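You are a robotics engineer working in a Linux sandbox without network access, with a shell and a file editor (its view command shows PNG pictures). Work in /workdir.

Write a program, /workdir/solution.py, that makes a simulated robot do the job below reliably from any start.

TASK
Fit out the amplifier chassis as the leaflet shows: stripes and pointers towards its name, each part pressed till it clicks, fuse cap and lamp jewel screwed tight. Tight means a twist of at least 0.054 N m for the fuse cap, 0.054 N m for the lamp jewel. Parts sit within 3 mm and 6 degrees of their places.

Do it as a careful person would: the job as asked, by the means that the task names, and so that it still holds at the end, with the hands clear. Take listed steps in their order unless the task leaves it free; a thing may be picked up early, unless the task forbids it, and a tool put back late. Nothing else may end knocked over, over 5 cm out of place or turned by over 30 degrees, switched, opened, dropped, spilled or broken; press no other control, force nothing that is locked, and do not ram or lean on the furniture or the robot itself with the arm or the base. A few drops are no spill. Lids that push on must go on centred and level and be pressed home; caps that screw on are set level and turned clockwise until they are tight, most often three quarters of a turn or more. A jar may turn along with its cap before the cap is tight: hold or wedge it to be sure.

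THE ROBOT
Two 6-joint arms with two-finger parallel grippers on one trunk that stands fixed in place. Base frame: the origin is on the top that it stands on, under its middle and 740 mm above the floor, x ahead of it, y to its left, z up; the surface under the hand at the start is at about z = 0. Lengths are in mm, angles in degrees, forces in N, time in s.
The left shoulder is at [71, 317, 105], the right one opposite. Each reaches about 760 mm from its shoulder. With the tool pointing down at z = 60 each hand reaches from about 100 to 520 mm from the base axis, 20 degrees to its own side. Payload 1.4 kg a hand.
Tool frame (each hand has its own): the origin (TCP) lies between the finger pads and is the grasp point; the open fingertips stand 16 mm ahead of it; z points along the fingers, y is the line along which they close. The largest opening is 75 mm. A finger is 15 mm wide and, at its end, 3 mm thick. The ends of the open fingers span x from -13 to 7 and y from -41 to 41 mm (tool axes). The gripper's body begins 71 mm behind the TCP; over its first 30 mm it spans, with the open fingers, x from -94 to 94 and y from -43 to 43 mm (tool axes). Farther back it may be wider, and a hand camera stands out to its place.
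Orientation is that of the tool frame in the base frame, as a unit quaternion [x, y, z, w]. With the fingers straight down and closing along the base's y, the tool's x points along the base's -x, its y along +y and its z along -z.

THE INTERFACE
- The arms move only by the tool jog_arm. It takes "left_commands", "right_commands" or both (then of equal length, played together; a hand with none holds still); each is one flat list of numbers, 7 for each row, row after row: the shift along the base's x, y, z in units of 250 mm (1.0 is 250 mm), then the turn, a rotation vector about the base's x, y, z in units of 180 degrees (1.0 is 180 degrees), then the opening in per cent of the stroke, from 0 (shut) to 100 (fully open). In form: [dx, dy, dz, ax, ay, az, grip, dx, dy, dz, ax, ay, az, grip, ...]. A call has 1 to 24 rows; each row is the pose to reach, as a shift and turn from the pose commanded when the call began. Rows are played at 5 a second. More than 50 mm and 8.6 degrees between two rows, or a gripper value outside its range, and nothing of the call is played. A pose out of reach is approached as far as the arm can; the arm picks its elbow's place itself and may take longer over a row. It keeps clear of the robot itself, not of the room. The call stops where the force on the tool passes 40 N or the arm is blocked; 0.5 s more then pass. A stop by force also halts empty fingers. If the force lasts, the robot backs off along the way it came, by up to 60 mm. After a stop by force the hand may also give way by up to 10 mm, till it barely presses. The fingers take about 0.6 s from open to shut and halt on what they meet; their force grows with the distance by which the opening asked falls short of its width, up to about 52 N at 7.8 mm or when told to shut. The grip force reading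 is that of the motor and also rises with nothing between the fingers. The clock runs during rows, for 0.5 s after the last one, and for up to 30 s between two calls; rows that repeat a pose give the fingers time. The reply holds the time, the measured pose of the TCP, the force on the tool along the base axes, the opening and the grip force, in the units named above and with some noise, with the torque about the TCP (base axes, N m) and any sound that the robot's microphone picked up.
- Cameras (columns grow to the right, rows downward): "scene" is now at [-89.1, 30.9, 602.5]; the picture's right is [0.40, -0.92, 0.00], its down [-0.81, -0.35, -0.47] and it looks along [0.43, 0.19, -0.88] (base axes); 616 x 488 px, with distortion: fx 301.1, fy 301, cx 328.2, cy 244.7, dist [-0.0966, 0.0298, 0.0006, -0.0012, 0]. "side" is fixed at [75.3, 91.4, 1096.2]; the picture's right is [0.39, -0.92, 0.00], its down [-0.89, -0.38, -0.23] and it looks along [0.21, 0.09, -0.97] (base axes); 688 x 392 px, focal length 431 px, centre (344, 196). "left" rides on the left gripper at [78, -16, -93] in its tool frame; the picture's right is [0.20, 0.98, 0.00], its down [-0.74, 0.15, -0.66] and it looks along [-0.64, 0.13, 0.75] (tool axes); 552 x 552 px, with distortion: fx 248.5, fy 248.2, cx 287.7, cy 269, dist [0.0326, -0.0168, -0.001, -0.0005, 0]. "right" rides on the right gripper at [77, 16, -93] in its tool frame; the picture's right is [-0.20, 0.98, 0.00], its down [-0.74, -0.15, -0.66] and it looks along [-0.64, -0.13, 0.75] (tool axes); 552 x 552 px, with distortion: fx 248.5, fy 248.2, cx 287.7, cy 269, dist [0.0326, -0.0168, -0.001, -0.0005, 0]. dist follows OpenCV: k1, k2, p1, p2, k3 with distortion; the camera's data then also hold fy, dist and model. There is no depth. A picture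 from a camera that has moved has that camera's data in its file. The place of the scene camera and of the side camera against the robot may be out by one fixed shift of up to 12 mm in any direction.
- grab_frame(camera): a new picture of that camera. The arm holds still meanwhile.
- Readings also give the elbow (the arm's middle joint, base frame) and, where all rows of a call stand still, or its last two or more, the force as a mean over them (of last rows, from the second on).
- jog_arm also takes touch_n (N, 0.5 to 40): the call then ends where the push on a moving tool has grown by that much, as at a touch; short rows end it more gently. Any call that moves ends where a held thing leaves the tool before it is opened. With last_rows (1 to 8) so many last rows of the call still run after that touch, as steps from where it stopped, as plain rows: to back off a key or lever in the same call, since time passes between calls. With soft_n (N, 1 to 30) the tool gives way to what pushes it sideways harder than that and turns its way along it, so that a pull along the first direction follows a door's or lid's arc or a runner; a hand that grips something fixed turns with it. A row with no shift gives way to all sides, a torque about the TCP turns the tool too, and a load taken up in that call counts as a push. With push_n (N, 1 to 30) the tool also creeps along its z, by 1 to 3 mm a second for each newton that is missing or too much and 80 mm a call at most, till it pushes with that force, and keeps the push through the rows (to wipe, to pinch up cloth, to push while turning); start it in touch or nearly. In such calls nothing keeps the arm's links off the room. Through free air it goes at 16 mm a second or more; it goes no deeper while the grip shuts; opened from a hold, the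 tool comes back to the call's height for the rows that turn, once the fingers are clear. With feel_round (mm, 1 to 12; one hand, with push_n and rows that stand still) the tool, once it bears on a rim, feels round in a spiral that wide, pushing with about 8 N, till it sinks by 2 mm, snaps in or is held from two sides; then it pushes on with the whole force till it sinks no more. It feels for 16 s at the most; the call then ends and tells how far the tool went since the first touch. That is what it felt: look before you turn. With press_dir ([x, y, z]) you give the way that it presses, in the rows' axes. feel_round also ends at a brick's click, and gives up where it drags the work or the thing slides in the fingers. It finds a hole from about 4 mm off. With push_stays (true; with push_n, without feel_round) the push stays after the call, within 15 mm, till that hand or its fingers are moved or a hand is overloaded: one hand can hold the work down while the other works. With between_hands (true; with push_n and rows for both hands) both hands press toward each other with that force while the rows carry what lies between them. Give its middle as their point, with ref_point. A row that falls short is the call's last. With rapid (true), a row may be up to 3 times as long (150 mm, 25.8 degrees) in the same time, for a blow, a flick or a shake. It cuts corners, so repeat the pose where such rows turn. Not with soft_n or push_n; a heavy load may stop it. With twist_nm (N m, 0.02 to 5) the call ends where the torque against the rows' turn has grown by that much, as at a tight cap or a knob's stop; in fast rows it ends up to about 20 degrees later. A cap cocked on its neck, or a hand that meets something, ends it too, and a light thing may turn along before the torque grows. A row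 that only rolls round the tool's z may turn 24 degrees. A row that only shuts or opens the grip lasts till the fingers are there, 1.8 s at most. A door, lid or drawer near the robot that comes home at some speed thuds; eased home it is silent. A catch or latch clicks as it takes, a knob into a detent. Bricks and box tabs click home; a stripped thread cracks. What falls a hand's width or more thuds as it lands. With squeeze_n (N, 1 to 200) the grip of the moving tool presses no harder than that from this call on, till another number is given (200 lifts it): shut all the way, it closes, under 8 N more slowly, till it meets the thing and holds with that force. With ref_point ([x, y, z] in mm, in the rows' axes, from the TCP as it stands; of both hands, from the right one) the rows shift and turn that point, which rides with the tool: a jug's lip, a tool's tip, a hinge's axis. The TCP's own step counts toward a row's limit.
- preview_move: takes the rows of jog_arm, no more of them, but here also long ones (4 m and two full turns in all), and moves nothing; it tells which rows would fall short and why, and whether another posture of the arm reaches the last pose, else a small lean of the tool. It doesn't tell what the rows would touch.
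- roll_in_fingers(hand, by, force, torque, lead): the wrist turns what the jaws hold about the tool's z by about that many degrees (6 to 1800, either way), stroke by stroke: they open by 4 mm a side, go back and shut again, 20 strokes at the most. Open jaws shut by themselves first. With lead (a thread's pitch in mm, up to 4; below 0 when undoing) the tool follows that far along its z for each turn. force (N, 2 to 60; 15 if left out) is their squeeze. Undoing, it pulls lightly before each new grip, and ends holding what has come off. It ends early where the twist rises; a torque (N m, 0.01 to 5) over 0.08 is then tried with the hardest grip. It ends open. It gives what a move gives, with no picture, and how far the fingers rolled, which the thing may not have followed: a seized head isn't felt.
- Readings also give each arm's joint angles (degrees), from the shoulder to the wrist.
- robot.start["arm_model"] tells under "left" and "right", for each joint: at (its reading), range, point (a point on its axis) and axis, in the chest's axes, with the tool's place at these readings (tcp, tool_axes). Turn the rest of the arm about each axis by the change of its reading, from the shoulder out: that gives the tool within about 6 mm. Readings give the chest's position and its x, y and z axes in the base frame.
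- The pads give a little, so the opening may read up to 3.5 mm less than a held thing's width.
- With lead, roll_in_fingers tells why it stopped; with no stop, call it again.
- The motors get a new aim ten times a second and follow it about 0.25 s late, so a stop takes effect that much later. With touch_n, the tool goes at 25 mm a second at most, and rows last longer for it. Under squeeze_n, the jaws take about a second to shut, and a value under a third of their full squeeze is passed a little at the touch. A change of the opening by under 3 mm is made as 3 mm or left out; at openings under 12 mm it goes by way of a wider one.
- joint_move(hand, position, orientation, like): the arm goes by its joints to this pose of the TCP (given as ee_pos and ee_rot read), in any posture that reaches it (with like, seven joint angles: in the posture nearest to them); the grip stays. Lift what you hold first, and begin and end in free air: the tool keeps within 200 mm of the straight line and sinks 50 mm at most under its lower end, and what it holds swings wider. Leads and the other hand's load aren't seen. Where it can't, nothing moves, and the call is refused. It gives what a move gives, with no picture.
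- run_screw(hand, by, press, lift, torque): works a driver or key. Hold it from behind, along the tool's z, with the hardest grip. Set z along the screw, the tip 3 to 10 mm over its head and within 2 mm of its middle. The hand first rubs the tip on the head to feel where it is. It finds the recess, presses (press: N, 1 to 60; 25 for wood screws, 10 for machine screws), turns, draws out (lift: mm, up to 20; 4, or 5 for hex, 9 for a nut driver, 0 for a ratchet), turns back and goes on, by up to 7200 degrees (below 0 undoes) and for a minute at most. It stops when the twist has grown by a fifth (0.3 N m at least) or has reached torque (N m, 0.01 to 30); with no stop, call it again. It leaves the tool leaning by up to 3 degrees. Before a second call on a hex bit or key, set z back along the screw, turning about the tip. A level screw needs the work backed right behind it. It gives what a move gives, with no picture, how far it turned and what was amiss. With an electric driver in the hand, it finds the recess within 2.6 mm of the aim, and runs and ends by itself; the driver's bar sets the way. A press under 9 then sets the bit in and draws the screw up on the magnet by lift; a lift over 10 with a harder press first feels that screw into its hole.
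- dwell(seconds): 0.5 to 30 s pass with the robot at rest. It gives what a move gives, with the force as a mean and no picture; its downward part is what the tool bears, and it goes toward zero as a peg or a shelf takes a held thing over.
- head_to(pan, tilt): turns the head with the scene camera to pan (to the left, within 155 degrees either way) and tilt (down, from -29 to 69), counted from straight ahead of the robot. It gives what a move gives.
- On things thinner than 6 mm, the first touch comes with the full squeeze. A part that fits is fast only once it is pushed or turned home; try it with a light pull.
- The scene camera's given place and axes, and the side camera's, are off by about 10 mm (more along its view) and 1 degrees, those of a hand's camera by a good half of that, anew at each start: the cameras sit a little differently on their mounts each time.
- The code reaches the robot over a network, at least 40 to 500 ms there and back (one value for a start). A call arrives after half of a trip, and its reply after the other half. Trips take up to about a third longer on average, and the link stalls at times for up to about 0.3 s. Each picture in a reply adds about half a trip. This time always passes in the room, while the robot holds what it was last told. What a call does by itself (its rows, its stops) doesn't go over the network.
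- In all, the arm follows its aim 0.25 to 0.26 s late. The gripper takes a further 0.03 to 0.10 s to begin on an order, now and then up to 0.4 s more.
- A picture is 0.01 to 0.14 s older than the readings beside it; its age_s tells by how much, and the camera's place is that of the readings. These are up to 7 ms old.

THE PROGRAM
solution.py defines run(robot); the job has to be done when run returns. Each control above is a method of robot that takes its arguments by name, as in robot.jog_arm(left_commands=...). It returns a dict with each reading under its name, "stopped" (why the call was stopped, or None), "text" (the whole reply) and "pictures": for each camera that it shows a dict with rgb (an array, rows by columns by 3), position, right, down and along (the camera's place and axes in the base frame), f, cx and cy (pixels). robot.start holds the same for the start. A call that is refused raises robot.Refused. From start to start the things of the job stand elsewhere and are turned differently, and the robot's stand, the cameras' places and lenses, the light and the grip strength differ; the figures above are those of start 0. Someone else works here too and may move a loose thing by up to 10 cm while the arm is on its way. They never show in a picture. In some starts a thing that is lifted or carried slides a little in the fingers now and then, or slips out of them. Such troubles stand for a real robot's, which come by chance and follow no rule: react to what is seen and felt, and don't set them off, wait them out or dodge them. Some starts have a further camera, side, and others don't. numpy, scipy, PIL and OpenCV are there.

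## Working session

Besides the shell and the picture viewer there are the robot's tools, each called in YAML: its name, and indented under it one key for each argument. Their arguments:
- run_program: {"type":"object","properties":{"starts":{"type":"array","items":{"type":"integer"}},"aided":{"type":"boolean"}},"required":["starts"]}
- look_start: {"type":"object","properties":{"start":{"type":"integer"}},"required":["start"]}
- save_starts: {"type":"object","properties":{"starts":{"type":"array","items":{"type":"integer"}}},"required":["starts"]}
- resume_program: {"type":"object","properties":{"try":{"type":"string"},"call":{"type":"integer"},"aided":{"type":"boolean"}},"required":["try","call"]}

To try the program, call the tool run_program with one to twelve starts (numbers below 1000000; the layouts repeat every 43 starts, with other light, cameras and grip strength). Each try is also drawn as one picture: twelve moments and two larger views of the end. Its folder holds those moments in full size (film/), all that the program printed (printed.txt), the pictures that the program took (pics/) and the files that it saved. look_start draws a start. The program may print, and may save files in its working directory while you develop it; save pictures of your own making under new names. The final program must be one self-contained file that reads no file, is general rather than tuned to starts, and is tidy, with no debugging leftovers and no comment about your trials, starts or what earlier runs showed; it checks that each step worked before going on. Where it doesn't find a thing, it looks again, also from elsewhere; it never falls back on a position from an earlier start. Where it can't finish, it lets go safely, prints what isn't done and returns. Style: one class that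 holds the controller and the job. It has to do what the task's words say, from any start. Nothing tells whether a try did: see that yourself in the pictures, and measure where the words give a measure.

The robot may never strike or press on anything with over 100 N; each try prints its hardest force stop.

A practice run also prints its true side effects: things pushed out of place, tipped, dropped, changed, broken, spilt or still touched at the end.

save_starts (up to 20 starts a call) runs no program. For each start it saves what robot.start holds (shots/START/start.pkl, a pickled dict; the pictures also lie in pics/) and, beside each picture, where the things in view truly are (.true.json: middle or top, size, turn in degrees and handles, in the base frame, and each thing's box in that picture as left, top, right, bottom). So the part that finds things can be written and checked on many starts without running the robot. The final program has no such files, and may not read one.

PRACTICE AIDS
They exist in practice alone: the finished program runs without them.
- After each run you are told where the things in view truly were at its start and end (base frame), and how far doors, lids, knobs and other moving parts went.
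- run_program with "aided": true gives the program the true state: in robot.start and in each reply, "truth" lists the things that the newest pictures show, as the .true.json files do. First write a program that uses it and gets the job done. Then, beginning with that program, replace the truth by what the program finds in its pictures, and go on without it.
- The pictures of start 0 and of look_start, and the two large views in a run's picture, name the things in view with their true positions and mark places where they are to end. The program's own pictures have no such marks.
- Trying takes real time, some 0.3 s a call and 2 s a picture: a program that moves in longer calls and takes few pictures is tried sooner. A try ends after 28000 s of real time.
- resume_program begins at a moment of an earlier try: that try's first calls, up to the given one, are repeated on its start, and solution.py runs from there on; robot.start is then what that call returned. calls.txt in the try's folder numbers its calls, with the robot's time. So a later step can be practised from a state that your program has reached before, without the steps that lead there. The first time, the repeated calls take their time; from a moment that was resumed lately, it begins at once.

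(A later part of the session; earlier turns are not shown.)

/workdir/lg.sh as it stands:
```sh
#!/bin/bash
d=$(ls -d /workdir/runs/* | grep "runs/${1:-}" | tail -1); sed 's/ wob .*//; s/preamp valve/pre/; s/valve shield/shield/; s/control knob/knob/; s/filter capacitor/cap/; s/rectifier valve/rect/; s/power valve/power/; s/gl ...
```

```bash
cd /workdir && cat src/h_move.py src/b_const.py src/b_kinds.py
```

```text
    # ------------------------------------------------------------ choosing a move

    def where(self, spot):
        """Pose of a part that is at home in a spot."""
        return self.place(spot.landmark) @ spot.local

    def fixture_pose(self, spot):
        return self.place(spot.landmark) @ spot.fixture.local

    def grasp_costs(self, hand, kind, grasps, pose, layers, rise, push=0.0):
        """What each grasp of a part at this pose costs; infinite if it can't be made.

        The hand comes and goes along its fingers, the part goes straight up or down by the rise."""
        tools = pose @ grasps.tool
        costs = np.full(tools.shape[:2], np.inf)
        near = (tools[..., 2, 2] < 0.2) & (carry(tools, kind.hand[::7])[..., 2].min(-1) > 0)
        near[near] = self.joint_room(hand, self.joints_for(hand, tools[near])) > 1.5
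        tools, style = tools[near], np.nonzero(near)[0]
        stations = np.stack([*(tools @ shift(0, 0, -share * grasps.retreat[style]) for share in (0, 0.5, 1)),
                             shift(0, 0, rise / 2) @ tools, shift(0, 0, rise) @ tools], 1)
        joints = self.joints_for(hand, stations)
        room, strain = self.joint_room(hand, joints).min(1), 0
        if push:
            pushing = joints[:, 0] + (push + 6) * GIVE * self.levers(hand, joints[:, 0], inverse(grasps.tool[near])[:, :3, 3])
            camera = carry(self.links(hand, pushing)[-1], box_points(*HAND_BOXES[2], 35)) - self.base[hand]
            room, strain = np.minimum(room, self.joint_room(hand, pushing)), self.strain(hand, joints[:, 0], pushing)
            room[(np.linalg.norm(camera[..., :2], axis=-1).min(1) < 62) | (strain > 1.05)] = -1
        margin = np.where(room > 1.5, MARGINS[-1], -99.0)
        for k, points in enumerate([kind.hand, *[gripper_points(kind.opening)] * 2, kind.hand, kind.hand]):
            margin[margin >= 0] = np.minimum(margin[margin >= 0], clearance(layers, stations[margin >= 0, k], points))
        cost = 10 / (1 + margin.clip(0) / 1.5) + 4 / (1 + room.clip(0) / 4) + grasps.cost[style] + 5 * strain ** 3
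        costs[near] = np.where(margin >= 0, cost + self.doubt * self.rng.uniform(size=len(cost)), np.inf)
        return costs

    def has_room(self, kind, spot, layers):
        """Whether a part fits into a spot and can be lowered into it."""
        pose = self.where(spot)
        body = carry(pose, kind.hull)
        body = body[(kind.hull[:, 2] > spot.sunk + 4) & (body[:, 2] > self.ground(pose[None, :3, 3])[0] + 6)]
        return not len(body) or clearance(layers, np.eye(4), body) >= 2

    def free_spots(self, part, layers, poses):
        """Some bare places, well apart, where a part could rest in one of these poses."""
        spots, lying = [], len(poses) > 1
        grid = carry(self.chassis, level_grid((-30, 30, 0), 160, 480, 10).reshape(-1, 3))
        grid[:, 2] = self.ground(grid)
        bare = layers[-1][map_cells(grid)] < grid[:, 2] + MARGINS[-1] + 1
        for step in MARGINS[-1] * turn("z", np.arange(0, 360, 45))[:, :3, 0]:
            bare &= self.ground(grid + step) == grid[:, 2]
        grid = grid[bare]
        near = part.pose[:3, 3] if lying else (part.pose[:3, 3] + self.chassis[:3, 3]) / 2
        for _ in range(7 if lying else 14):
            if not len(grid):
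                break
            point = grid[np.linalg.norm(grid - near, axis=1).argmin()]
            grid = grid[np.linalg.norm(grid - point, axis=1) > 65]
            spots += [make_spot("chassis", inverse(self.chassis) @ shift(*point) @ pose) for pose in poses]
        return spots

    def stands(self, part, layers):
        """The spots in which a part can stand for a while."""
        if part.kind.holder is None:
            spots = self.free_spots(part, layers, [np.eye(4)])
        else:
            spots = [holder for holder in self.holders if suits(holder, part)]
        return [spot for spot in spots if self.has_room(part.kind, spot, layers)]

    def berths(self, part, layers, pose):
        """The spots in which a part can be laid down in a pose, whichever way it then points."""
        spots = self.free_spots(part, layers, turn("z", np.arange(0, 360, 30)) @ pose)
        return [spot for spot in spots if self.has_room(part.kind, spot, layers)]

    def plan_move(self, part, seat):
        """The first of the moves that take a part to a seat best, directly or by way of other spots, or None."""
        kind, count = part.kind, len(AZIMUTHS)
        ways = kind.grasps if is_upright(part.pose) else kind.side_grasps
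        layers = {hand: self.obstacles(hand, [part]) for hand in HANDS}

        def costs(pose, sunk, push=0.0):
            return np.array([self.grasp_costs(hand, kind, ways, pose, layers[hand], sunk + RISE, push) for hand in HANDS])

        def stop(spot, grasps, onward):
            return SimpleNamespace(spot=spot, grasps=grasps, onward=onward)

        here = costs(part.pose, part.sunk)
        onward = np.where((AZIMUTHS == 0) | (not (kind.pointed and seat.final)), 0.0, np.inf)
        blind = BLIND * ways.blind * (seat.final and kind.holder is not None)
        stops = [stop(seat, costs(self.where(seat), seat.sunk, kind.push * seat.final) + blind, onward)]
        if kind.socket and not self.has_room(kind, seat, layers["left"]) or not np.isfinite(here).any():
            return None
        best = None
        for detours in range(4):
            if detours:
                spots = self.stands(part, layers["left"])
                if detours > 1 and not is_upright(part.pose):
                    spots = self.berths(part, layers["left"], kind.lying)
                for spot, later in product(spots, [list(stops)]):
                    grasps, onward = costs(self.where(spot), spot.sunk), np.full(count, np.inf)
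                    for after in later if np.isfinite(grasps).any() else ():
                        moves = turn_costs(grasps, after.grasps).min((0, 1, 2))
                        onward = np.minimum(onward, turn_costs(moves, after.onward).min(0) + DETOUR)
                    stops.append(stop(spot, grasps, onward))
            for option in stops:
                if option.spot.final and kind.pointed and not part.turn_known:
                    continue
                onward = option.onward
                if kind.pointed and not part.turn_known:
                    onward = onward.min() + is_upright(part.pose) * 10 * (1 - np.cos(np.radians(AZIMUTHS)))
                totals = turn_costs(here, option.grasps) + onward + 1e-3 * np.abs(wrapped(AZIMUTHS))
                if totals.min() < (best.cost if best else np.inf):
                    hand, style, azimuth, swing = np.unravel_index(totals.argmin(), totals.shape)
                    best = SimpleNamespace(
                        cost=totals.min(), part=part, hand=list(HANDS)[hand], grasp=ways.tool[style, azimuth],
                        retreat=ways.retreat[style], spot=option.spot, yaw=AZIMUTHS[swing])
            if best and best.cost < 14 + 30 * detours:
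                break
        return best

    def choose_move(self, seats):
        """The best next move towards filling one of these seats, or None."""
        moves, wanted = [], []
        for part in sorted(self.loose_parts(), key=lambda part: not is_upright(part.pose)):
            seat = next((seat for seat in seats if seat.kind is part.kind), None)
            if seat and (is_upright(part.pose) or not moves):
                wanted.append(part)
                moves += filter(None, [self.plan_move(part, seat)])
        move = min(moves, key=lambda move: move.cost, default=None)
        if move is None or move.cost > AWKWARD:
            return self.make_room(move.part if move else wanted[0], move is None) or move
        return move

    def make_room(self, blocked, desperate):
        """A move that takes a neighbour out of the way of a part, or None."""
        def effort(without):
            return min(self.grasp_costs(hand, blocked.kind, blocked.kind.side_grasps, blocked.pose,
                                        self.obstacles(hand, without), RISE).min() for hand in HANDS)

        gap = lambda point: np.linalg.norm((point - middle(blocked))[:2])
        neighbours = [part for part in self.loose_parts() if part is not blocked and gap(middle(part)) < 140]
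        efforts, now = [effort([blocked, part]) for part in neighbours], effort([blocked])
        for k in np.lexsort(([gap(middle(part)) for part in neighbours], efforts)):
            if desperate or efforts[k] < now - 3:
                part = neighbours[k]
                spots = self.stands(part, self.obstacles("left", [part]))
                moves = [self.plan_move(part, spot) for spot in spots if gap(self.where(spot)[:3, 3]) > 140]
                if any(moves):
                    return min(filter(None, moves), key=lambda move: move.cost)
# ---------------------------------------------------------------- the robot (mm, degrees)

OPEN = 75.0
TCP_OFFSET = (44.0, 0.0, 166.3)
# Calibration of an arm: six joint offsets, the step from the camera's nominal tool frame to the
# true one, how far joints 2 to 5 sag for each metre of lever that the hand's weight has, the base's step.
CALIBRATION_MEAN = np.array([0.0] * 12 + [0.9, 0.9, 5.4, 3.3] + [0.0, 0.0, 0.0, 0.0, -0.8])
CALIBRATION_SPREAD = np.array([2.0] * 6 + [5.0] * 3 + [0.6] * 3 + [0.5, 0.6, 1.5, 1.5] + [12.0] * 3 + [0.5, 0.6])
# What the calibration leaves unexplained at the TCP, mostly play in the joints.
WOBBLE = np.array([0.6, 0.6, 0.4, 0.2, 0.2, 0.2])
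# A fading shake of all joints leaves them in the middle of their friction.
SHAKE = np.outer([0.6, 0.6, -0.5, -0.5, 0.4, 0.4, -0.3, -0.3, 0.2, 0.2, -0.1, -0.1, 0, 0], [1, 1, -1, 1, 1, 1])
# A slight wobble of all joints lets a part that is being lowered find its socket.
DITHER = np.array([0.3, 0.3, -0.4, 0.7, 0.6, 0.4])
# How far each joint gives way (degrees for each N m).
GIVE = np.degrees(1 / np.array([80, 80, 80, 10, 10, 10]))
# Outline of the finger on the camera's side and of the other one: tool x, depth behind the pad, tool z.
FINGER_OUTLINES = (
    np.array([(-53.4, 2.5, -37.9), (-17.5, 0, 1), (-4.9, 0, 15.2), (5.4, 0, 15), (5, 2.9, 16.8),
              (5.3, 7.8, -11.2), (5.1, 25, -51.9)]),
    np.array([(-53.9, 2.4, -37.5), (-18.1, 0, 2), (-5.6, 0, 16), (4.6, 0, 16.1), (5.6, 2.4, 16),
              (5.6, 7.3, -11.2), (5.5, 22.6, -47.8), (4.2, 24.4, -59.8)]))
FINGER_ROOT = np.array([(6, 0, -17), (6, 4, -63), (6, 27, -63), (-62, 3, -57)])
# Cuts through a finger: tool z, its far edge's x, its thickness at the near and at the far edge.
FINGER_CUTS = np.array([(16, -5, 3, 3), (2, -18, 6, 4), (-14, -30, 9, 6), (-26, -42, 14, 9), (-38, -57, 20, 14),
                        (-45, -76, 23, 20), (-48, -94, 25, 24), (-62, -94, 27, 25)])
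# The fingers' rail, the camera's boom, the camera and the wrist: from and to along tool x, y and z.
HAND_BOXES = ((-94, 8, -43, 43, -80, -56), (-16, 60, -22, 22, -108, -88), (60, 96, -34, 34, -112, -72),
              (-125, 37, -81, 81, -195, -137))
PALM = ((-94, 0, -56), (8, 0, -56), (8, 0, -88), (60, 0, -88), (60, 0, -72), (96, 0, -72))
AZIMUTHS = np.arange(0, 360, 10)
FINGER_GAP = 12.0
PARKED = np.array([-70.0, -15.0, 95.0, 70.0, 90.0, 0.0])

# ---------------------------------------------------------------- the map of heights

MAP_CORNER = np.array([-300.0, -1000.0])
MAP_CELL = 2.0
MAP_SHAPE = (650, 1000)
MARGINS = np.array([0, 2, 4, 6, 10, 14, 20, 28])

# ---------------------------------------------------------------- the chassis (origin: middle of its top)

CHASSIS_TOP = 50.0
MARK_PITCH = 0.5
# Pin holes of a socket: radius of their ring, radius of a hole, their angles.
PIN_RINGS = {"octal": (8.73, 1.3, 22.5 + 45 * np.arange(8)), "noval": (5.95, 1.0, 36 * np.arange(-4, 5))}
# Names and sockets that a camera finds its place by: what, where, width, height.
MARKS = (
    ("FILTER", (43.0, 31.27, 0), 30.7, 6.6), ("FILTER", (43.0, -30.7, 0), 30.7, 6.6),
    ("RECT", (-28.92, 107.6, 0), 23.6, 6.3), ("POWER", (-28.83, 40.05, 0), 31.2, 6.2),
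    ("POWER", (-28.83, -27.9, 0), 31.2, 6.2), ("FUSE 2A", (-24.85, -83.02, 0), 31.0, 5.6),
    ("PILOT", (-36.9, -128.2, 0), 25.6, 6.4), ("PRE 1", (-91.03, 122.76, 0), 25.8, 6.5),
    ("PRE 2", (-90.87, 70.04, 0), 25.4, 6.5), ("PRE 3", (-90.9, 17.9, 0), 25.0, 6.4),
    ("GAIN", (-90.9, -31.7, 0), 21.2, 6.2), ("TONE", (-90.85, -77.45, 0), 23.8, 6.4),
    ("LEVEL", (-90.87, -123.9, 0), 29.0, 6.6),
    *(("octal", (x, y, 14), 22, 21) for x, y in ((72, 31), (72, -31), (0, 108), (0, 40), (0, -28))),
    *(("noval", (-70, y, 11), 17, 16) for y in (122, 70, 18)))

# The chassis' box and transformers, the trays and the bin beside them: from and to along x and y, top.
FURNITURE = ((-109, 109, -148, 148, 0), (42, 102, 72, 142, 56), (42, 102, -142, -72, 56), (-170, 160, -760, -462, 25))
TRAY_HALF = (129.8, 135.1)
TRAY_OFFSET = 310.0
TRAY_FLOOR = 5.0
TRAY_RIM = 12.7
TRAY_EDGE = 2.0
# The chassis' colour in units of the trays' grey.
CHASSIS_SHADE = 0.83
# Sockets and holders: radius and height.
FIXTURES = {"octal": (17.4, 13.3), "noval": (11, 11), "ring": (9, 12.3), "post": (6.8, 20), "lamp": (6.5, 17),
            "shaft": (3, 15)}

# ---------------------------------------------------------------- the parts (origin: foot; stripe and pointer face -x)

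TINTS = ("dark", "smoky", "blue", "red", "cream", "yellow")
OCTAL_FOOT = ((0, 0), (3.9, 0), (3.9, 14))
STRIPE_WIDTH = 4.4
# profile: radius and height; rims: heights of its sharp edges; stripe: radius, from and to which height;
# pointer: it has a dark line on its top; paints: radius, from and to which height, tint;
# grips: heights to take it at; depth: how far ahead of the TCP it is held; bare: the fingertips stay above this height;
# stem: how deep it sits in its socket; rest: how far above its seat it stays unless pressed or screwed;
# blur: by how much a wrong pose may by chance fit a picture of it better than the right one;
# push: what presses it home (N); slots: where it waits (tray, x, y, height); seats: where it goes on the chassis.
KINDS = {
    "filter capacitor": dict(
        profile=(*OCTAL_FOOT, (16, 14), (16, 21), (16.4, 21.1), (16.4, 73), (15.6, 74.8), (12.5, 76.2), (0, 76.2)),
        rims=(14, 21, 76.2), stripe=(16.5, 14.6, 70),
        paints=((16, 14, 18, "dark"), (16, 28, 70, "blue")), blur=0.04,
        grips=(37, 50, 64), side_grips=(27, 39, 52, 66), depth=0, bare=15, squeeze=40,
        holder="octal", socket="octal", stem=14, rest=7.5, push=20,
        slots=[("left", 0, y, 7) for y in (-80, 80)], seats=[(72, -31, 0), (72, 31, 0)]),
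    "power valve": dict(
        profile=(*OCTAL_FOOT, (15.9, 14), (15.9, 36.8), (14.6, 36.9), (14.6, 79), (13.2, 83.4), (7.8, 89.2), (0, 91.8)),
        rims=(14, 36.8), stripe=(16.1, 14.3, 34.7),
        paints=((15, 16, 34, "dark"), (8, 44, 76, "dark")), blur=0.06,
        grips=(56, 70), side_grips=(26, 48, 60, 72), depth=0, bare=37, squeeze=30,
        holder="octal", socket="octal", stem=14, rest=7.5, push=26,
        slots=[("left", 77, y, 7) for y in (-80, 0)], seats=[(0, -28, 0), (0, 40, 0)]),
    "rectifier valve": dict(
        profile=(*OCTAL_FOOT, (16.2, 14), (16.2, 36.8), (14.1, 36.9), (17.2, 47.4), (19.6, 63), (18.2, 70.6),
                 (13.5, 80.6), (12.9, 89), (10, 93.8), (0, 99)),
        rims=(14, 36.8), stripe=(16.4, 14.4, 34.8),
        paints=((16, 16, 34, "red"), (8, 46, 70, "dark")), blur=0.06,
        grips=(63,), side_grips=(25, 63, 84), depth=0, bare=15, squeeze=30,
        holder="octal", socket="octal", stem=14, rest=7.5, push=26,
        slots=[("left", 77, 80, 7)], seats=[(0, 108, 0)]),
    "preamp valve": dict(
        profile=((0, 0), (6, 0), (6, 9), (10.6, 9), (10.6, 47), (9, 50.8), (1.2, 55.5), (1.1, 59), (0, 59)),
        rims=(), stripe=(10.8, 9.7, 42.9),
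        paints=((8, 14, 48, "smoky"),), blur=0.12,
        grips=(28, 38), side_grips=(18, 29, 40), depth=0, bare=10, squeeze=30,
        holder="noval", socket="noval", stem=9, rest=6, push=20,
        slots=[("left", -77, y, 9) for y in (-80, 0, 80)], seats=[(-70, y, 2) for y in (18, 70, 122)]),
    "valve shield": dict(
        profile=((0, 1), (12.8, 1), (12.8, 13), (12.8, 14.6), (12.8, 52.4), (12.8, 54), (12.8, 65.6), (5.6, 65.6), (0, 65.6)),
        rims=(13, 14.6, 52.4, 54, 65.6), stripe=None,
        paints=((12, 6, 56, "smoky"), (0, 65.6, 65.6, "dark")), blur=0.05,
        grips=(38, 52), side_grips=(20, 38, 56), depth=0, bare=2, squeeze=60,
        holder=None, socket=None, stem=62, rest=3.5, push=26,
        slots=[("right", 77, y, 5) for y in (80, 0, -80)], seats=[(-70, y, -1.5) for y in (122, 70, 18)]),
    "glass fuse": dict(
        profile=((0, 0), (2.9, 0), (2.9, 33), (0, 33)),
        rims=(33,), stripe=None,
        paints=((2, 18, 32, "smoky"),), blur=0.22,
        grips=(28,), side_grips=(16, 27), depth=11, bare=22, squeeze=25,
        holder="ring", socket="post", stem=20.5, rest=0, push=0,
        slots=[("right", -77, 80, 5)], seats=[(-4, -83, 0)]),
    "lamp jewel": dict(
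        profile=((0, 0), (10.6, 0), (10.6, 17.7), (8.9, 20), (0, 20)),
        rims=(17.7,), stripe=None,
        paints=((8, 12, 19, "red"),), blur=0.05,
        grips=(11,), side_grips=(10,), depth=7, bare=1.5, squeeze=25,
        holder=None, socket="lamp", stem=16, rest=3, push=0,
        slots=[("right", -77, -80, 5)], seats=[(-16, -128, 1)]),
    "fuse cap": dict(
        profile=((0, 0), (11.1, 0), (11.1, 21.7), (8.6, 24.4), (0, 24.4)),
        rims=(21.7,), stripe=None,
        paints=((10, 5, 22, "dark"),), blur=0.06,
        grips=(14,), side_grips=(12,), depth=5, bare=2, squeeze=25,
        holder=None, socket="post", stem=8.5, rest=3, push=0,
        slots=[("right", -77, 0, 5)], seats=[(-4, -83, 12)]),
    "control knob": dict(
        profile=((0, 0), (13.5, 0), (13.5, 4), (10, 4), (10, 19.9), (0, 19.9)),
        rims=(4, 19.9), stripe=None, pointer=True,
        paints=((9, 6, 19, "cream"),), blur=0.05,
        grips=(15.5,), side_grips=(13,), depth=7.5, bare=6.5, squeeze=40,
        holder=None, socket="shaft", stem=15, rest=4.3, push=20,
        slots=[("right", 0, y, 5) for y in (80, 0, -80)], seats=[(-70, y, 0) for y in (-32, -78, -124)]),
}

# ---------------------------------------------------------------- the job

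LEAFLET = (("filter capacitor",), ("power valve", "rectifier valve"), ("preamp valve",), ("valve shield",),
           ("glass fuse",), ("lamp jewel", "fuse cap"), ("control knob",))
# The first views: hand, what it looks at (in the chassis' frame), from how far.
SURVEY = (("right", (-30, -70, 0), 190), ("right", (-30, -70, 0), 190), ("right", (0, -290, -30), 210),
          ("right", (30, -310, -30), 210), ("right", (-20, -330, -30), 210),
          ("left", (-30, 50, 0), 190), ("left", (-30, 50, 0), 190), ("left", (0, 290, -20), 220),
          ("left", (30, 330, -20), 220), ("left", (40, 430, -30), 220), ("left", (0, 440, -30), 220))
# What the hands keep clear of till they have seen the parts: from and to along x and y, top.
UNSEEN = ((-160, 170, 150, 560, 62), (-130, 130, -445, -175, 25))
RISE = 12.0
# How far ahead of the TCP a part may be held that is taken from the side.
SIDE_DEPTHS = (7, 11.5)
# What a move costs more that ends in a stopover, or in which the hand's camera does not see the part's stripe.
DETOUR, BLIND = 6.0, 3.0
# The cost of a move from which on it pays to take a neighbour out of the way first.
AWKWARD = 40.0
# How far (mm, degrees) the command may lie beyond the tool in a push; any further, and the arm counts as blocked.
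MOST_LEAD = np.array([135, 25])
# Where a part is tried, in turn, round the place where its socket is seen: along the camera's sight and across it.
PECKS = ((0, 0), (1.8, 0), (-1.8, 0), (0, 1.5), (0, -1.5), (3.5, 0), (-3.5, 0))
# The twist beyond that of the loose thread at which a cap counts as tight (N m).
TIGHT = 0.1
MOST_TURNS = 5
MOST_MOVES = 12
```

```bash
cd /workdir && cat src/d_class.py; cat theld.py; cat mkheld.py
```

```text
class AmplifierFitter:
    """The controller of both arms and the job that they do."""

    def __init__(self, robot):
        self.robot = robot
        self.reply = robot.start
        self.base, self.limits, self.mount = {}, {}, {}
        for hand in HANDS:
            model = robot.start["arm_model"][hand]
            self.base[hand] = np.add(robot.start["chest position"], [*model["point"][0][:2], model["point"][1][2]])
            self.limits[hand] = np.delete(model["range"], 2, 0).T
        self.read = {hand: self.read_pose(hand) for hand in HANDS}
        self.aim = dict(self.read)
        self.trim = {hand: np.zeros(6) for hand in HANDS}
        self.opening = dict.fromkeys(HANDS, OPEN)
        self.held = dict.fromkeys(HANDS)
        self.mark_pictures = [mark_picture(name, width, height) for name, _, width, height in MARKS]
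        self.kinds = {name: make_kind(name, facts) for name, facts in KINDS.items()}
        self.rng = np.random.default_rng(0)
        self.clicked, self.doubt = False, 0.0
        self.forget()

    def forget(self):
        """Clears all that the cameras have told."""
        self.calibration = {hand: CALIBRATION_MEAN.copy() for hand in HANDS}
        self.greys = {hand: [] for hand in HANDS}
        self.finger_fix, self.fixes, self.landmark, self.places = {}, [], {}, []
        self.parts, self.seats, self.holders, self.unseen = [], [], [], []
        self.surveyed = False

    def place(self, name):
        """Pose of the chassis or of the tray on a hand's side."""
        return self.places[self.landmark[name]]

    @property
    def chassis(self):
        return self.place("chassis")

    # ------------------------------------------------------------ kinematics

    def links(self, hand, joints):
        """Frames of shoulder, elbow, wrist pitch, wrist yaw and tool for joint angles (... x 6)."""
        side = HANDS[hand]
        q = np.moveaxis(joints, -1, 0)
        shoulder = shift(*self.base[hand]) @ turn("z", side * q[0]) @ shift(20, 0, 0) @ turn("y", q[1])
        elbow = shoulder @ shift(0, 0, 264) @ turn("y", q[2])
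        pitch = elbow @ shift(-60, 0, 245) @ turn("y", q[3])
        yaw = pitch @ shift(0, 0, 74) @ turn("x", side * (q[4] - 90))
        return shoulder, elbow, pitch, yaw, yaw @ turn("z", side * q[5]) @ shift(*TCP_OFFSET)

    def solve(self, hand, tool):
        """Joint angles at which an ideal arm has this tool pose; NaN where it is too far away."""
        side = HANDS[hand]
        wrist = tool[..., :3, 3] - tool[..., :3, :3] @ TCP_OFFSET - self.base[hand]
        swing = heading(wrist)
        local = turn("z", -swing) @ tool
        pitch = np.arctan2(local[..., 0, 2], local[..., 2, 2]) % (2 * np.pi)
        out = np.hypot(wrist[..., 0], wrist[..., 1]) - 20 - 74 * np.sin(pitch)
        up = wrist[..., 2] - 74 * np.cos(pitch)
        forearm = np.hypot(60, 245)
        cosine = (out ** 2 + up ** 2 - 264 ** 2 - forearm ** 2) / (2 * 264 * forearm)
        bend = np.arccos(np.where(np.abs(cosine) < 1, cosine, np.nan))
        shoulder = np.arctan2(out, up) - np.arctan2(forearm * np.sin(bend), 264 + forearm * cosine)
        elbow = bend + np.arctan2(60, 245)
        yaw = np.pi / 2 - side * np.arcsin(np.clip(local[..., 1, 2], -1, 1))
        roll = side * np.arctan2(local[..., 1, 0], local[..., 1, 1])
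        return np.degrees(np.stack([side * np.radians(swing), shoulder, elbow, pitch - shoulder - elbow, yaw, roll], -1))

    def levers(self, hand, joints, point):
        """The torque (N m) in each joint for each newton that acts downward on a point of the tool."""
        shoulder, elbow, pitch, yaw, tool = self.links(hand, joints)
        point = (tool[..., :3, :3] * np.asarray(point)[..., None, :]).sum(-1) + tool[..., :3, 3]
        torques = [(np.cross(point - frame[..., :3, 3], [0, 0, -1e-3]) * frame[..., :3, axis]).sum(-1)
                   for frame, axis in ((shoulder, 1), (elbow, 1), (pitch, 1), (yaw, 0), (yaw, 2))]
        return np.stack([0 * torques[0], *torques], -1) * [1, 1, 1, 1, HANDS[hand], HANDS[hand]]

    def strain(self, hand, joints, pushing):
        """Which share of the allowed lead a push takes that aims at other joint angles than the arm has."""
        gap = inverse(self.links(hand, joints)[-1]) @ self.links(hand, pushing)[-1]
        angle = np.degrees(np.arccos(np.clip((np.trace(gap, axis1=-2, axis2=-1) - 2) / 2, -1, 1)))
        return np.maximum(np.linalg.norm(gap[..., :3, 3], axis=-1) / MOST_LEAD[0], angle / MOST_LEAD[1])

    def joint_errors(self, hand, joints, calibration):
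        """By how much the joints truly stand beyond what they read."""
        return calibration[:6] + self.levers(hand, joints, (-44, 0, -86)) * [0, *calibration[12:16], 0]

    def true_tool(self, hand, joints, calibration=None):
        calibration = self.calibration[hand] if calibration is None else calibration
        tool = self.links(hand, joints + self.joint_errors(hand, joints, calibration))[-1]
        return self.base_step(hand, calibration) @ tool

    def base_step(self, hand, calibration):
        lean = turn("x", calibration[19]) @ turn("y", calibration[20])
        pivot = self.base[hand] + [300, 0, 0]
        return shift(*pivot + calibration[16:19]) @ lean @ shift(*-pivot)

    def joints_for(self, hand, tool):
        """Joint readings at which the tool truly has this pose."""
        ideal = self.solve(hand, inverse(self.base_step(hand, self.calibration[hand])) @ tool)
        joints = ideal - self.calibration[hand][:6]
        for _ in range(2):
            joints = ideal - self.joint_errors(hand, joints, self.calibration[hand])
        return joints

    def joint_range(self, hand):
        """The readings between which the joints may be told to stand and truly can."""
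        offsets = self.calibration[hand][:6]
        return self.limits[hand] - [offsets.clip(None, 0), offsets.clip(0)]

    def joint_room(self, hand, joints):
        """Degrees to the nearest end of a joint; a nearly straight elbow counts as one."""
        low, high = self.joint_range(hand)
        room = np.minimum(np.minimum(joints - low, high - joints).min(-1), (joints[..., 2] - 30) / 2)
        return np.nan_to_num(room, nan=-99.0)

    def joints(self, hand):
        return self.solve(hand, self.read[hand])

    def tool(self, hand):
        return self.true_tool(hand, self.joints(hand))

    def camera_mount(self, hand, calibration=None):
        calibration = self.calibration[hand] if calibration is None else calibration
        return inverse(to_pose(calibration[6:12])) @ self.mount[hand]

    # ------------------------------------------------------------ moving

    def read_pose(self, hand):
        pose = self.links(hand, np.delete(self.reply[hand + "_joint angles"], 2))[-1]
        pose[:3, 3] = self.reply[hand + "_ee_pos"]
        return pose

    def take_reply(self, reply):
        self.reply = reply
        self.read = {hand: self.read_pose(hand) for hand in HANDS}
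        for sound in re.findall("snap|click|pop", "".join(re.findall("heard:.*", reply["text"]))):
            self.clicked = sound != "pop"
        return reply

    def play(self, hand, joints, **options):
        """Plays rows of joint readings."""
        poses = self.links(hand, np.array(joints) + self.trim[hand])[-1]
        if not np.isfinite(poses).all():
            raise Setback(f"the {hand} arm does not reach that far")
        for first in range(0, len(poses), 24):
            rows, aim = poses[first:first + 24], self.aim[hand]
            turns = Rotation.from_matrix(rows[:, :3, :3] @ aim[:3, :3].T).as_rotvec() / np.pi
            grip = np.full((len(rows), 1), 100 * self.opening[hand] / OPEN)
            commands = np.hstack([(rows[:, :3, 3] - aim[:3, 3]) / 250, turns, grip]).ravel().tolist()
            try:
                reply = self.take_reply(self.robot.jog_arm(**{hand + "_commands": commands}, **options))
            except self.robot.Refused as refusal:
                raise Setback(f"a move of the {hand} arm was refused: {refusal}") from None
            self.aim[hand] = rows[-1]
            short = re.search(r"out of reach.*?row (\d+)(.*short by ([\d.]+) mm)?", reply["text"])
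            if reply["stopped"]:
                self.aim[hand] = self.read[hand]
                raise Setback(f"the {hand} arm was stopped: {reply['stopped']}")
            if short:
                before, wanted = [aim, *rows][int(short[1]) - 1:int(short[1]) + 1]
                step = to_step(inverse(before) @ wanted)
                reached = 1 - float(short[3] or 0) / (np.linalg.norm(step[:3]) + 1e-6)
                self.aim[hand] = before @ to_pose(step * max(reached, 0))
                raise Setback(f"the {hand} arm fell short: {short[0]}")

    def aimed_joints(self, hand):
        """The joint angles that the arm is told to hold."""
        return self.solve(hand, self.aim[hand]) - self.trim[hand]

    def spaced(self, hand, path, stride):
        """Rows along a path of joint angles that are at most a stride (mm) and 7 degrees apart and ease in and out."""
        fine = np.concatenate([np.linspace(a, b, 40, endpoint=False) for a, b in zip(path, path[1:])] + [path[-1:]])
        poses = self.links(hand, fine)[-1]
        steps = to_step(inverse(poses[:-1]) @ poses[1:])
        cost = np.maximum(np.linalg.norm(steps[:, :3], axis=1) / stride, np.linalg.norm(steps[:, 3:], axis=1) / 7)
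        cost = np.concatenate([[0], np.cumsum(cost + 1e-9)])
        ease = np.minimum(1, np.minimum(np.arange(1, 200), 3) / 3)
        count = int(np.ceil(cost[-1])) + 2
        pace = np.minimum(ease[:count], ease[:count][::-1]) if count < 200 else np.ones(count)
        marks = np.cumsum(pace) / pace.sum() * cost[-1]
        return np.stack([np.interp(marks, cost, column) for column in fine.T], 1)

    def straight(self, hand, start, goal):
        """Joint readings along the straight line between two true tool poses."""
        step = to_step(inverse(start) @ goal)
        return self.joints_for(hand, start @ to_pose(np.linspace(0, 1, 7)[:, None] * step))

    def follow(self, hand, path, stride=30):
        rows = self.spaced(hand, np.vstack([self.aimed_joints(hand), path]), stride)
        self.play(hand, [*rows, rows[-1]])

    def glide(self, hand, goal, stride=15):
        """Moves the tool straight to a true pose."""
        start = self.true_tool(hand, self.aimed_joints(hand))
        path = self.straight(hand, start, goal)[1:]
        if not np.isfinite(path).all():
            raise Setback(f"the {hand} arm does not reach that far")
        self.follow(hand, path, stride)

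    def settle(self, hand, tolerance=0.9):
        """Shakes off the joints' friction and makes up for a load, so that the free tool stands where it should."""
        joints, trim, gaps = self.aimed_joints(hand), self.trim[hand], []
        for _ in range(3):
            self.play(hand, joints + SHAKE)
            gaps.append((self.read[hand] - self.links(hand, joints)[-1])[:3, 3] * [1, 1, 0.5])
            if np.linalg.norm(gaps[-1]) < tolerance:
                return
            self.trim[hand] = self.trim[hand] + (joints - self.joints(hand)) * (1 if np.linalg.norm(gaps[-1]) > 3 else 0.6)
        stuck = np.linalg.norm(np.mean(gaps[1:], 0))
        if stuck > 1.3:
            self.trim[hand] = trim
            self.follow(hand, [joints])
        if stuck > 2.8:
            raise Setback(f"the {hand} hand is caught on something")

    def set_opening(self, hand, opening, **options):
        self.opening[hand] = float(np.clip(opening, 0, OPEN))
        self.play(hand, [self.aimed_joints(hand)] * 3, **options)
        return self.reply[hand + "_opening"]
# benchmark: synthetic slides of upright held parts; prints how often the foot ends > 2.5 mm off
from rv import *
import sys,collections,multiprocessing as mp
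V=[v for v in pickle.load(open('held.pkl','rb')) if not v.lay and (len(sys.argv)<2 or any(v.name.startswith(a) for a in sys.argv[1:]))]
by=collections.defaultdict(list)
for v in V: by[v.name].append(v)
V=[v for n in by for v in by[n][::max(1,len(by[n])//(60 if n[:3]=='pre' else 20))]]
del by
A=restored(33,87,None,1)
CASES={'none':[0]*6,'none2':[0]*6,'z4':[0,0,-4,0,0,0],'z8':[0,0,-8,0,0,0],'z16':[0,0,-16,0,0,0],'x3':[3,0,-1,0,0,0],'t8':[0,0,-1,0,8,0],'t-8':[0,0,-1,0,-8,0]}
def one(i):
    v=SimpleNamespace(**vars(V[i]));v.rgb=v.rgb.astype(np.float32);v.grey=v.rgb.mean(2);v.free=v.free.astype(np.float32);v.gradients=gradients(v.rgb)
    A.places=list(v.places);rng=np.random.default_rng(i)
    for p,(n,pose,sunk) in zip(A.parts,v.parts): p.pose=pose;p.sunk=sunk
    p=min((p for p in A.parts if p.kind.name==v.name and p.pose is not None),key=lambda p:-p.pose[2,3] if p.sunk==0 else 1e3);p.sunk=0;p.spot=None
    for q in A.parts:
        if q is not p and q.pose is not None and np.linalg.norm((q.pose-v.true)[:3,3])<8: q.pose=None
    A.held={h:None for h in HANDS};A.held[v.hand]=p;out={}
    ih=inverse(v.tool)@v.true;ih=shift(0,-ih[1,3],0)@ih;true=v.tool@ih;local=inverse(ih)
    frame=true@shift(0,0,local[2,3])@turn('z',heading(local[:3,1])-90)
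    for c,s in CASES.items():
        prior=frame@inverse(to_pose(np.add(s,rng.normal(size=6)*[.4,0,.3,0,.3,0])))@inverse(frame)@true
        p.in_hand=inverse(v.tool)@prior;p.slid=False;p.lay=False;p.turn_known=True;p.jolted=False
        AmplifierFitter.measure_held(A,v.hand,v,False)
        e=(p.pose-true)[:3,3];out[c]=(np.linalg.norm(e[:2]),abs(e[2]),p.slid)
    return v.name,out
R=collections.defaultdict(list)
with mp.Pool(2) as P:
    for n,o in P.imap(one,range(len(V)),4): R[n].append(o)
for n,os in R.items():
    print(f'{n[:8]:8s} {len(os):3d}',' '.join(f"{c} {np.mean([o[c][2] for o in os])*100:3.0f}/{np.mean([o[c][0]>2.5 or o[c][1]>4.5 for o in os])*100:<3.0f}" for c in CASES))
# held views with the truth, for the benchmark of slides
from rv import *
import re,sys
out=[]
for run in (30,32,33):
  for d in sorted(glob.glob(f'runs/{run:03d}_start*')):
    st=int(d.split('start')[1])
    if not glob.glob(d+'/views.pkl'): continue
    H={};lay=False
    for l in open(d+'/log.txt'):
        m=re.search(r'PICK.* tilt (\S+)',l.split('|')[0])
        if m: lay=float(m[1])>20
        m=re.match(r' *(\d+).*held (.*?) at \[(.*?)\] yaw (\S+) tilt (\S+) .*err \[(.*?)\] true yaw (\S+) tilt (\S+)',l)
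        if m and float(m[8])<1.5: H[int(m[1])]=(m[2],lay,float(m[7]))
    for v in views(run,st,H):
        name,lay,yaw=H[v.call];t=nearest(v,name)
        v.name,v.lay,v.tag=name,lay,f'{run}:{st}/{v.call}'
        v.true=shift(*carry(v.W,[t['centre']])[0])@turn('z',yaw+heading(v.W[:3,0]))@shift(0,0,-devjob.HT[name]/2)
        v.rgb=v.rgb.astype(np.uint8);v.free=v.free.astype(np.uint8);del v.grey,v.gradients,v.truth
        out.append(v)
pickle.dump(out,open('held.pkl','wb'));print(len(out))
```

```bash
cd /workdir && grep -n "^def " src/c_math.py src/b_kinds.py | cut -c1-150; sed -n '/^def fit_outline/,/^def [a-z_]*(/p' src/c_math.py; sed -n '/^def facing_stripe/,/^def [a-z_]*(/p' src/c_math.py src/b_kinds.py; cat src/b_kinds.py | sed -n '/^def make_grasps/,$p' | head -80; cat rv.py
```

```text
src/c_math.py:5:def shift(x, y, z):
src/c_math.py:13:def turn(axis, degrees):
src/c_math.py:24:def to_pose(step):
src/c_math.py:32:def to_step(pose):
src/c_math.py:36:def small_step(pose):
src/c_math.py:42:def inverse(pose):
src/c_math.py:46:def carry(pose, points):
src/c_math.py:51:def unit(vector):
src/c_math.py:55:def wrapped(degrees):
src/c_math.py:59:def heading(vector):
src/c_math.py:66:def project(view, points):
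src/c_math.py:77:def sample(image, pixels):
src/c_math.py:86:def gradients(image):
src/c_math.py:91:def tints(rgb):
src/c_math.py:103:def in_sight(view, points):
src/c_math.py:107:def pixel_slopes(view, frame, points):
src/c_math.py:113:def level_grid(centre, half_x, half_y, pitch):
src/c_math.py:119:def peak_offset(before, at, after):
src/c_math.py:124:def search(score, spread, rounds=5, samples=1500):
src/c_math.py:137:def mark_picture(name, width, height):
src/c_math.py:159:def edge_candidates(view, pixels, normals, signs, reach):
src/c_math.py:178:def fit_outline(outlines, spread, reaches=(12, 5, 2.5), mean=None):
src/c_math.py:224:def spread_along(line, pitch):
src/c_math.py:231:def turned_points(profile, pitch):
src/c_math.py:240:def box_points(x0, x1, y0, y1, z0, z1, pitch):
src/c_math.py:247:def finger_points(opening):
src/c_math.py:258:def gripper_points(opening):
src/c_math.py:269:def tray_outline(eye):
src/c_math.py:283:def inside_body(profile, points, slack=0.0):
src/c_math.py:288:def inside_gripper(opening, points, slack=1.5):
src/c_math.py:296:def body_outline(kind, eye, pitch=1.5):
src/c_math.py:320:def stripe_line(kind, pitch):
src/c_math.py:325:def stripe_outline(kind):
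src/c_math.py:333:def facing_stripe(pose, views):
src/c_math.py:339:def behind_body(kind, points, eye):
src/c_math.py:345:def map_cells(points):
src/c_math.py:350:def height_layers(clouds):
src/c_math.py:362:def clearance(layers, poses, points):
src/c_math.py:379:def make_shape(profile, rims):
src/c_math.py:385:def with_fixture(kind, fixture, top):
src/c_math.py:394:def paint_dabs(kind):
src/c_math.py:408:def ways_to_hold(kind, styles):
src/c_math.py:426:def make_kind(name, facts):
src/c_math.py:446:def make_spot(landmark, local, sunk=0.0, fixture=None, kind=None):
src/c_math.py:452:def suits(spot, part):
src/c_math.py:456:def middle(part):
src/c_math.py:460:def overlap(part, other):
src/c_math.py:468:def level(kind, pose):
src/c_math.py:473:def is_upright(pose):
src/c_math.py:477:def turn_costs(here, there):
def fit_outline(outlines, spread, reaches=(12, 5, 2.5), mean=None):
    """Fits the step of a rigid thing's frame that lays its outline on the edges of one or more views.

    outlines(step) gives (view, frame, points, tangents, signs) for each view. Returns the step,
    the information that the edges give on it and the share of the outline that lies on an edge."""
    spread = np.maximum(spread, 1e-3)
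    mean = np.zeros(6) if mean is None else mean
    step, information, support = np.zeros(6), np.zeros((6, 6)), 0.0
    for reach in reaches:
        found = []
        for view, frame, points, tangents, signs in outlines(step):
            if len(points):
                pixels = project(view, carry(frame, points))
                normals = unit(project(view, carry(frame, points + 0.1 * tangents)) - pixels)[:, ::-1] * [1, -1]
                slopes = np.einsum("ni,nij->nj", normals, pixel_slopes(view, frame, points))
                found.append((slopes, *edge_candidates(view, pixels, normals, signs, reach)))
        if not found:
            return step, np.zeros((6, 6)), 0.0
        slopes, offsets, weights = (np.concatenate(column) for column in zip(*found))
        move = np.zeros(6)
        if reach > 3:
            lags = np.arange(-reach - 3, reach + 3.1, 0.25)
            table = (weights[..., None] * np.exp(-0.5 * ((lags - offsets[..., None]) / (0.4 + reach / 12)) ** 2)).max(1)

            def score(moves):
                index = np.clip(np.round((moves @ slopes.T - lags[0]) * 4).astype(int), 0, len(lags) - 1)
                prior = (((step + moves - mean) / spread) ** 2).sum(1)
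                return table[np.arange(len(table)), index].sum(1) - 0.004 * len(table) * prior

            pixel_gain = np.sqrt((slopes ** 2).mean(0)) + 1e-9
            move = search(score, np.minimum(spread, 0.6 * reach / pixel_gain))
        for sigma in (1.0, 0.8, 0.6, 0.5, 0.5):
            gaps = offsets - (slopes @ move)[:, None]
            pull = weights * np.exp(-0.5 * (gaps / sigma) ** 2)
            support = pull.max(1).mean()
            pull = pull / (pull.sum(1, keepdims=True) + 0.15)
            information = slopes.T * pull.sum(1) @ slopes
            move = move + np.linalg.solve(information + np.diag(spread ** -2.0),
                                          slopes.T @ (pull * gaps).sum(1) - (step + move - mean) / spread ** 2)
        step = to_step(to_pose(step) @ to_pose(move))
    return step, information, support


# ---------------------------------------------------------------- shapes


def spread_along(line, pitch):
def facing_stripe(pose, views):
    """Those of the views that would look from near by at the stripe of a part with this pose."""
    eyes = [carry(inverse(pose), view.pose[None, :3, 3])[0] for view in views]
    return [view for view, eye in zip(views, eyes) if np.linalg.norm(eye) < 280 and abs(heading(-eye)) < 45]


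def behind_body(kind, points, eye):
"""offline access to the views of a job run"""
from vis import *
import devjob,glob
from devjob import rundir,restored,f1
def views(run,start=None,calls=None):
    d=rundir(run,start);out=[]
    grabs=[int(l.split()[0]) for l in open(d+'/calls.txt') if 'grab_frame' in l]
    pics=sorted((f for f in glob.glob(d+'/pics/*.png') if int(f.split('/')[-1].split('_')[0])),key=lambda f:int(f.split('/')[-1].split('_')[0]))
    name=dict(zip(grabs[::-1],pics[::-1]))
    for w in pickle.load(open(d+'/views.pkl','rb')):
        if calls is not None and w['call'] not in calls: continue
        v=SimpleNamespace(**w);v.rgb=np.ascontiguousarray(cv2.imread(name[v.call])[...,::-1]).astype(np.float32)
        v.grey=v.rgb.mean(2);v.free=np.ones(v.grey.shape,np.float32);v.gradients=gradients(v.rgb)
        c=v.places[0][:3,3];v.W=v.places[0]@shift(-(290 if c[0]<315 else 340),-round(c[1]/50)*50,-50)
        AmplifierFitter.mask_gripper(SimpleNamespace(finger_lines=lambda h,o:AmplifierFitter.finger_lines(None,h,o)),v)
        out.append(v)
    return out
def state(run,v,start=None):
    cks=sorted(int(f.split('ck')[-1][:-4]) for f in glob.glob(rundir(run,start)+'/ck*.pkl'))
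    A=restored(run,max([c for c in cks if c<=v.call] or cks[:1]),None,start);A.places=list(v.places);A.truth=v.truth
    for p,(n,pose,sunk) in zip(A.parts,v.parts): p.pose=pose;p.sunk=sunk
    return A
def nearest(v,name):
    ts=[t for t in v.truth if t['name']==name]
    return min(ts,key=lambda t:np.linalg.norm(carry(v.W,[t['centre']])[0]-v.tool[:3,3]))
```

```bash
cd /workdir && W=190 ./lg.sh '037_start18$' | awk '$1>=305 && $1<=400' | cut -c1-190
```

```text
 306 729s lower [0.1 -0.4 5.7] F [-0.5 -0.6 3.3]
 306 729s gap [0.1 -0.4 5.7] F [-0.5 -0.6 3.3]
 307 731s gap [-0.4 -0.3 4.6] F [0.4 1.2 10.5]
 308 733s gap [-0.7 0.4 2.7] F [0 -0.5 12.6]
 309 735s ! heard: snap
 309 735s gap [-1.2 0.7 -1.4] F [0.4 -0.2 14.5]
 309 735s gap [-1.2 0.7 -1.4] F [0.4 -0.2 14.5]
 310 738s press True [0.3 0.1 -0.4]
 312 741s === seat 8 shield cpu 66
 312 741s plan shield [77.2 -230.8 -45] left cost 12.7 tilt 20 az -160 h 53 yaw 30 final 0.3s
 312 741s plan shield [77.1 -310.8 -45.2] left cost 15.4 tilt 30 az -50 h 51 yaw 120 final 1.4s
 312 741s plan shield [76.2 -390.6 -45] right cost 15.8 tilt 10 az 30 h 52 yaw 30 via [-160 -210 -50] 1.4s
 312 741s PICK left shield at [77.2 -230.8 -45] yaw -0.2 | err [0.2 -0.8 0] T 7 tilt 0 foot -45
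 317 756s m True 0.37 0.59 shield at [77.7 -229.4 -45] yaw -0.2 | err [0.7 0.7 0] T 7 tilt 0 foot -45 marks 0
 321 766s m True 0.40 0.40 shield at [77.4 -230.3 -45] yaw -0.2 | err [0.4 -0.3 0] T 7 tilt 0 foot -45 marks 0
 324 772s opening 27.1
 324 772s PUT [-70 122 -1.5] yaw 30
 328 784s held shield at [-78.6 110.2 86.9] yaw 29.2 tilt 14.5 | err [-3.3 -3.8 2.8] T 37 tilt 0 foot 83 sup 0.40 0.47 apart 22.9 SLID [-12.9 -4.6 3.7 -4.8 13.4 0] marks 5
 331 791s held shield at [-69.4 122 64] yaw 30.1 tilt 0.3 | err [-3.2 -3.9 1] T 38 tilt 14 foot 60 sup 0.70 0.66 apart 0.7 marks 0
 334 804s lower [10.6 5.7 15.2] F [-0.7 1.8 7.4]
 338 813s held shield at [-69.2 120.6 64.3] yaw 29.7 tilt 0.3 | err [-3.1 -4.3 1.3] T 38 tilt 14 foot 60 sup 0.71 0.67 apart 0.7 marks 0
 341 826s lower [9.9 5.9 13.7] F [-0.8 2.5 6.8]
 345 835s held shield at [-71.3 120.5 64] yaw 29.9 tilt 0.3 | err [-3.1 -4.5 1] T 38 tilt 14 foot 59 sup 0.71 0.66 apart 0.5 marks 0
 348 848s lower [7.7 4 12.3] F [-1.9 0.5 7.5]
 352 856s held shield at [-68.2 122.3 63.6] yaw 29.7 tilt 0.3 | err [-3.1 -4.7 1.6] T 38 tilt 14 foot 59 sup 0.70 0.65 apart 3.6 marks 0
 355 869s lower [7.5 5.5 13.4] F [-1.4 0.8 7.9]
 360 882s held shield at [-68 120.9 63.9] yaw 30 | err [-3 -4.1 0.9] T 38 tilt 14 foot 60 sup 0.68 0.64 apart 0.5 marks 0
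 363 894s lower [9.4 3.9 12.7] F [0.1 -0.9 6.3]
 368 911s settle [1 -0.3 -0.1] [0.1 -0.8 -1.1] [-1.1 0.2 0.3] q [28.7 -30.5 130 73.4 120.7 -103.1]
 369 911s held shield at [-71.4 122.4 65] yaw 29.9 tilt 0.3 | err [-3.3 -4.5 1] T 38 tilt 14 foot 61 sup 0.68 0.64 apart 0.4 marks 0
 372 923s lower [10.4 6 13.6] F [0.2 2.5 5.2]
 373 927s ! heard: pop
 377 936s held shield at [-71.6 118.3 64.1] yaw 29.7 tilt 0.3 | err [-3.5 -4.6 1.1] T 38 tilt 14 foot 60 sup 0.67 0.64 apart 0.5 marks 0
 380 949s lower [3 5.9 12] F [-1.8 -0.6 8.1]
 381 953s SETBACK a shield does not go into its place
 381 953s === seat 8 shield cpu 77
 382 954s PUT [40 260 -45] yaw 290
 387 972s held shield at [39.6 258.4 -21.1] yaw -70.4 | err [-3.5 3.4 0.9] T -60 tilt 6 foot -24 sup 0.69 0.78 apart 2.7 marks 0
 390 978s held shield at [39.6 258.7 -40.9] yaw -70.2 tilt 0.2 | err [-3.3 2.7 1.1] T -59 tilt 5 foot -44 sup 0.69 0.79 apart 2.7 marks 0
 392 984s lower [0.3 0.6 1.7] F [-1.4 -0.4 1.3]
 397 990s m False 0.27 0.09 shield at [39.9 260 -45] yaw -70.3 | err [-6.1 7 0] T -60 tilt 0 foot -45 marks 0
 397 990s SETBACK a shield did not stay where it was put
 397 990s === seat 8 shield cpu 80
 397 990s LOCATE shield [39.9 260 -45]
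```

```bash
cd /workdir && cat t41.py && python3 t41.py 37 "valve shield" 18:328,331,338
```

```text
from rv import *
import sys
# run name start:calls  -> crops with true outline (green) and believed (red)
name=sys.argv[2];k=make_kind(name,KINDS[name]);ims=[]
for a in sys.argv[3:]:
    st,calls=a.split(':');st=int(st)
    for v in views(int(sys.argv[1]),st,[int(c) for c in calls.split(',')]):
        t=nearest(v,name);c=carry(v.W,[t['centre']])[0]
        im,pr=vcam(v,c,k.height*0.62,n=420);im=gain(im,0.7);raw=im.copy()
        if t['tilt']<2:
            P=shift(*c)@shift(0,0,-devjob.HT[name]/2-(1 if name=='valve shield' else 0));e=carry(inverse(P),[v.pose[:3,3]])[0];p,_=body_outline(k,e);p=p[~behind_body(k,p,e)]
            dots(im,pr(carry(P,p)))
        ims.append(lab(im,f'{st} {v.call} tilt{t["tilt"]} op{v.opening}'))
grid(ims,3)
```

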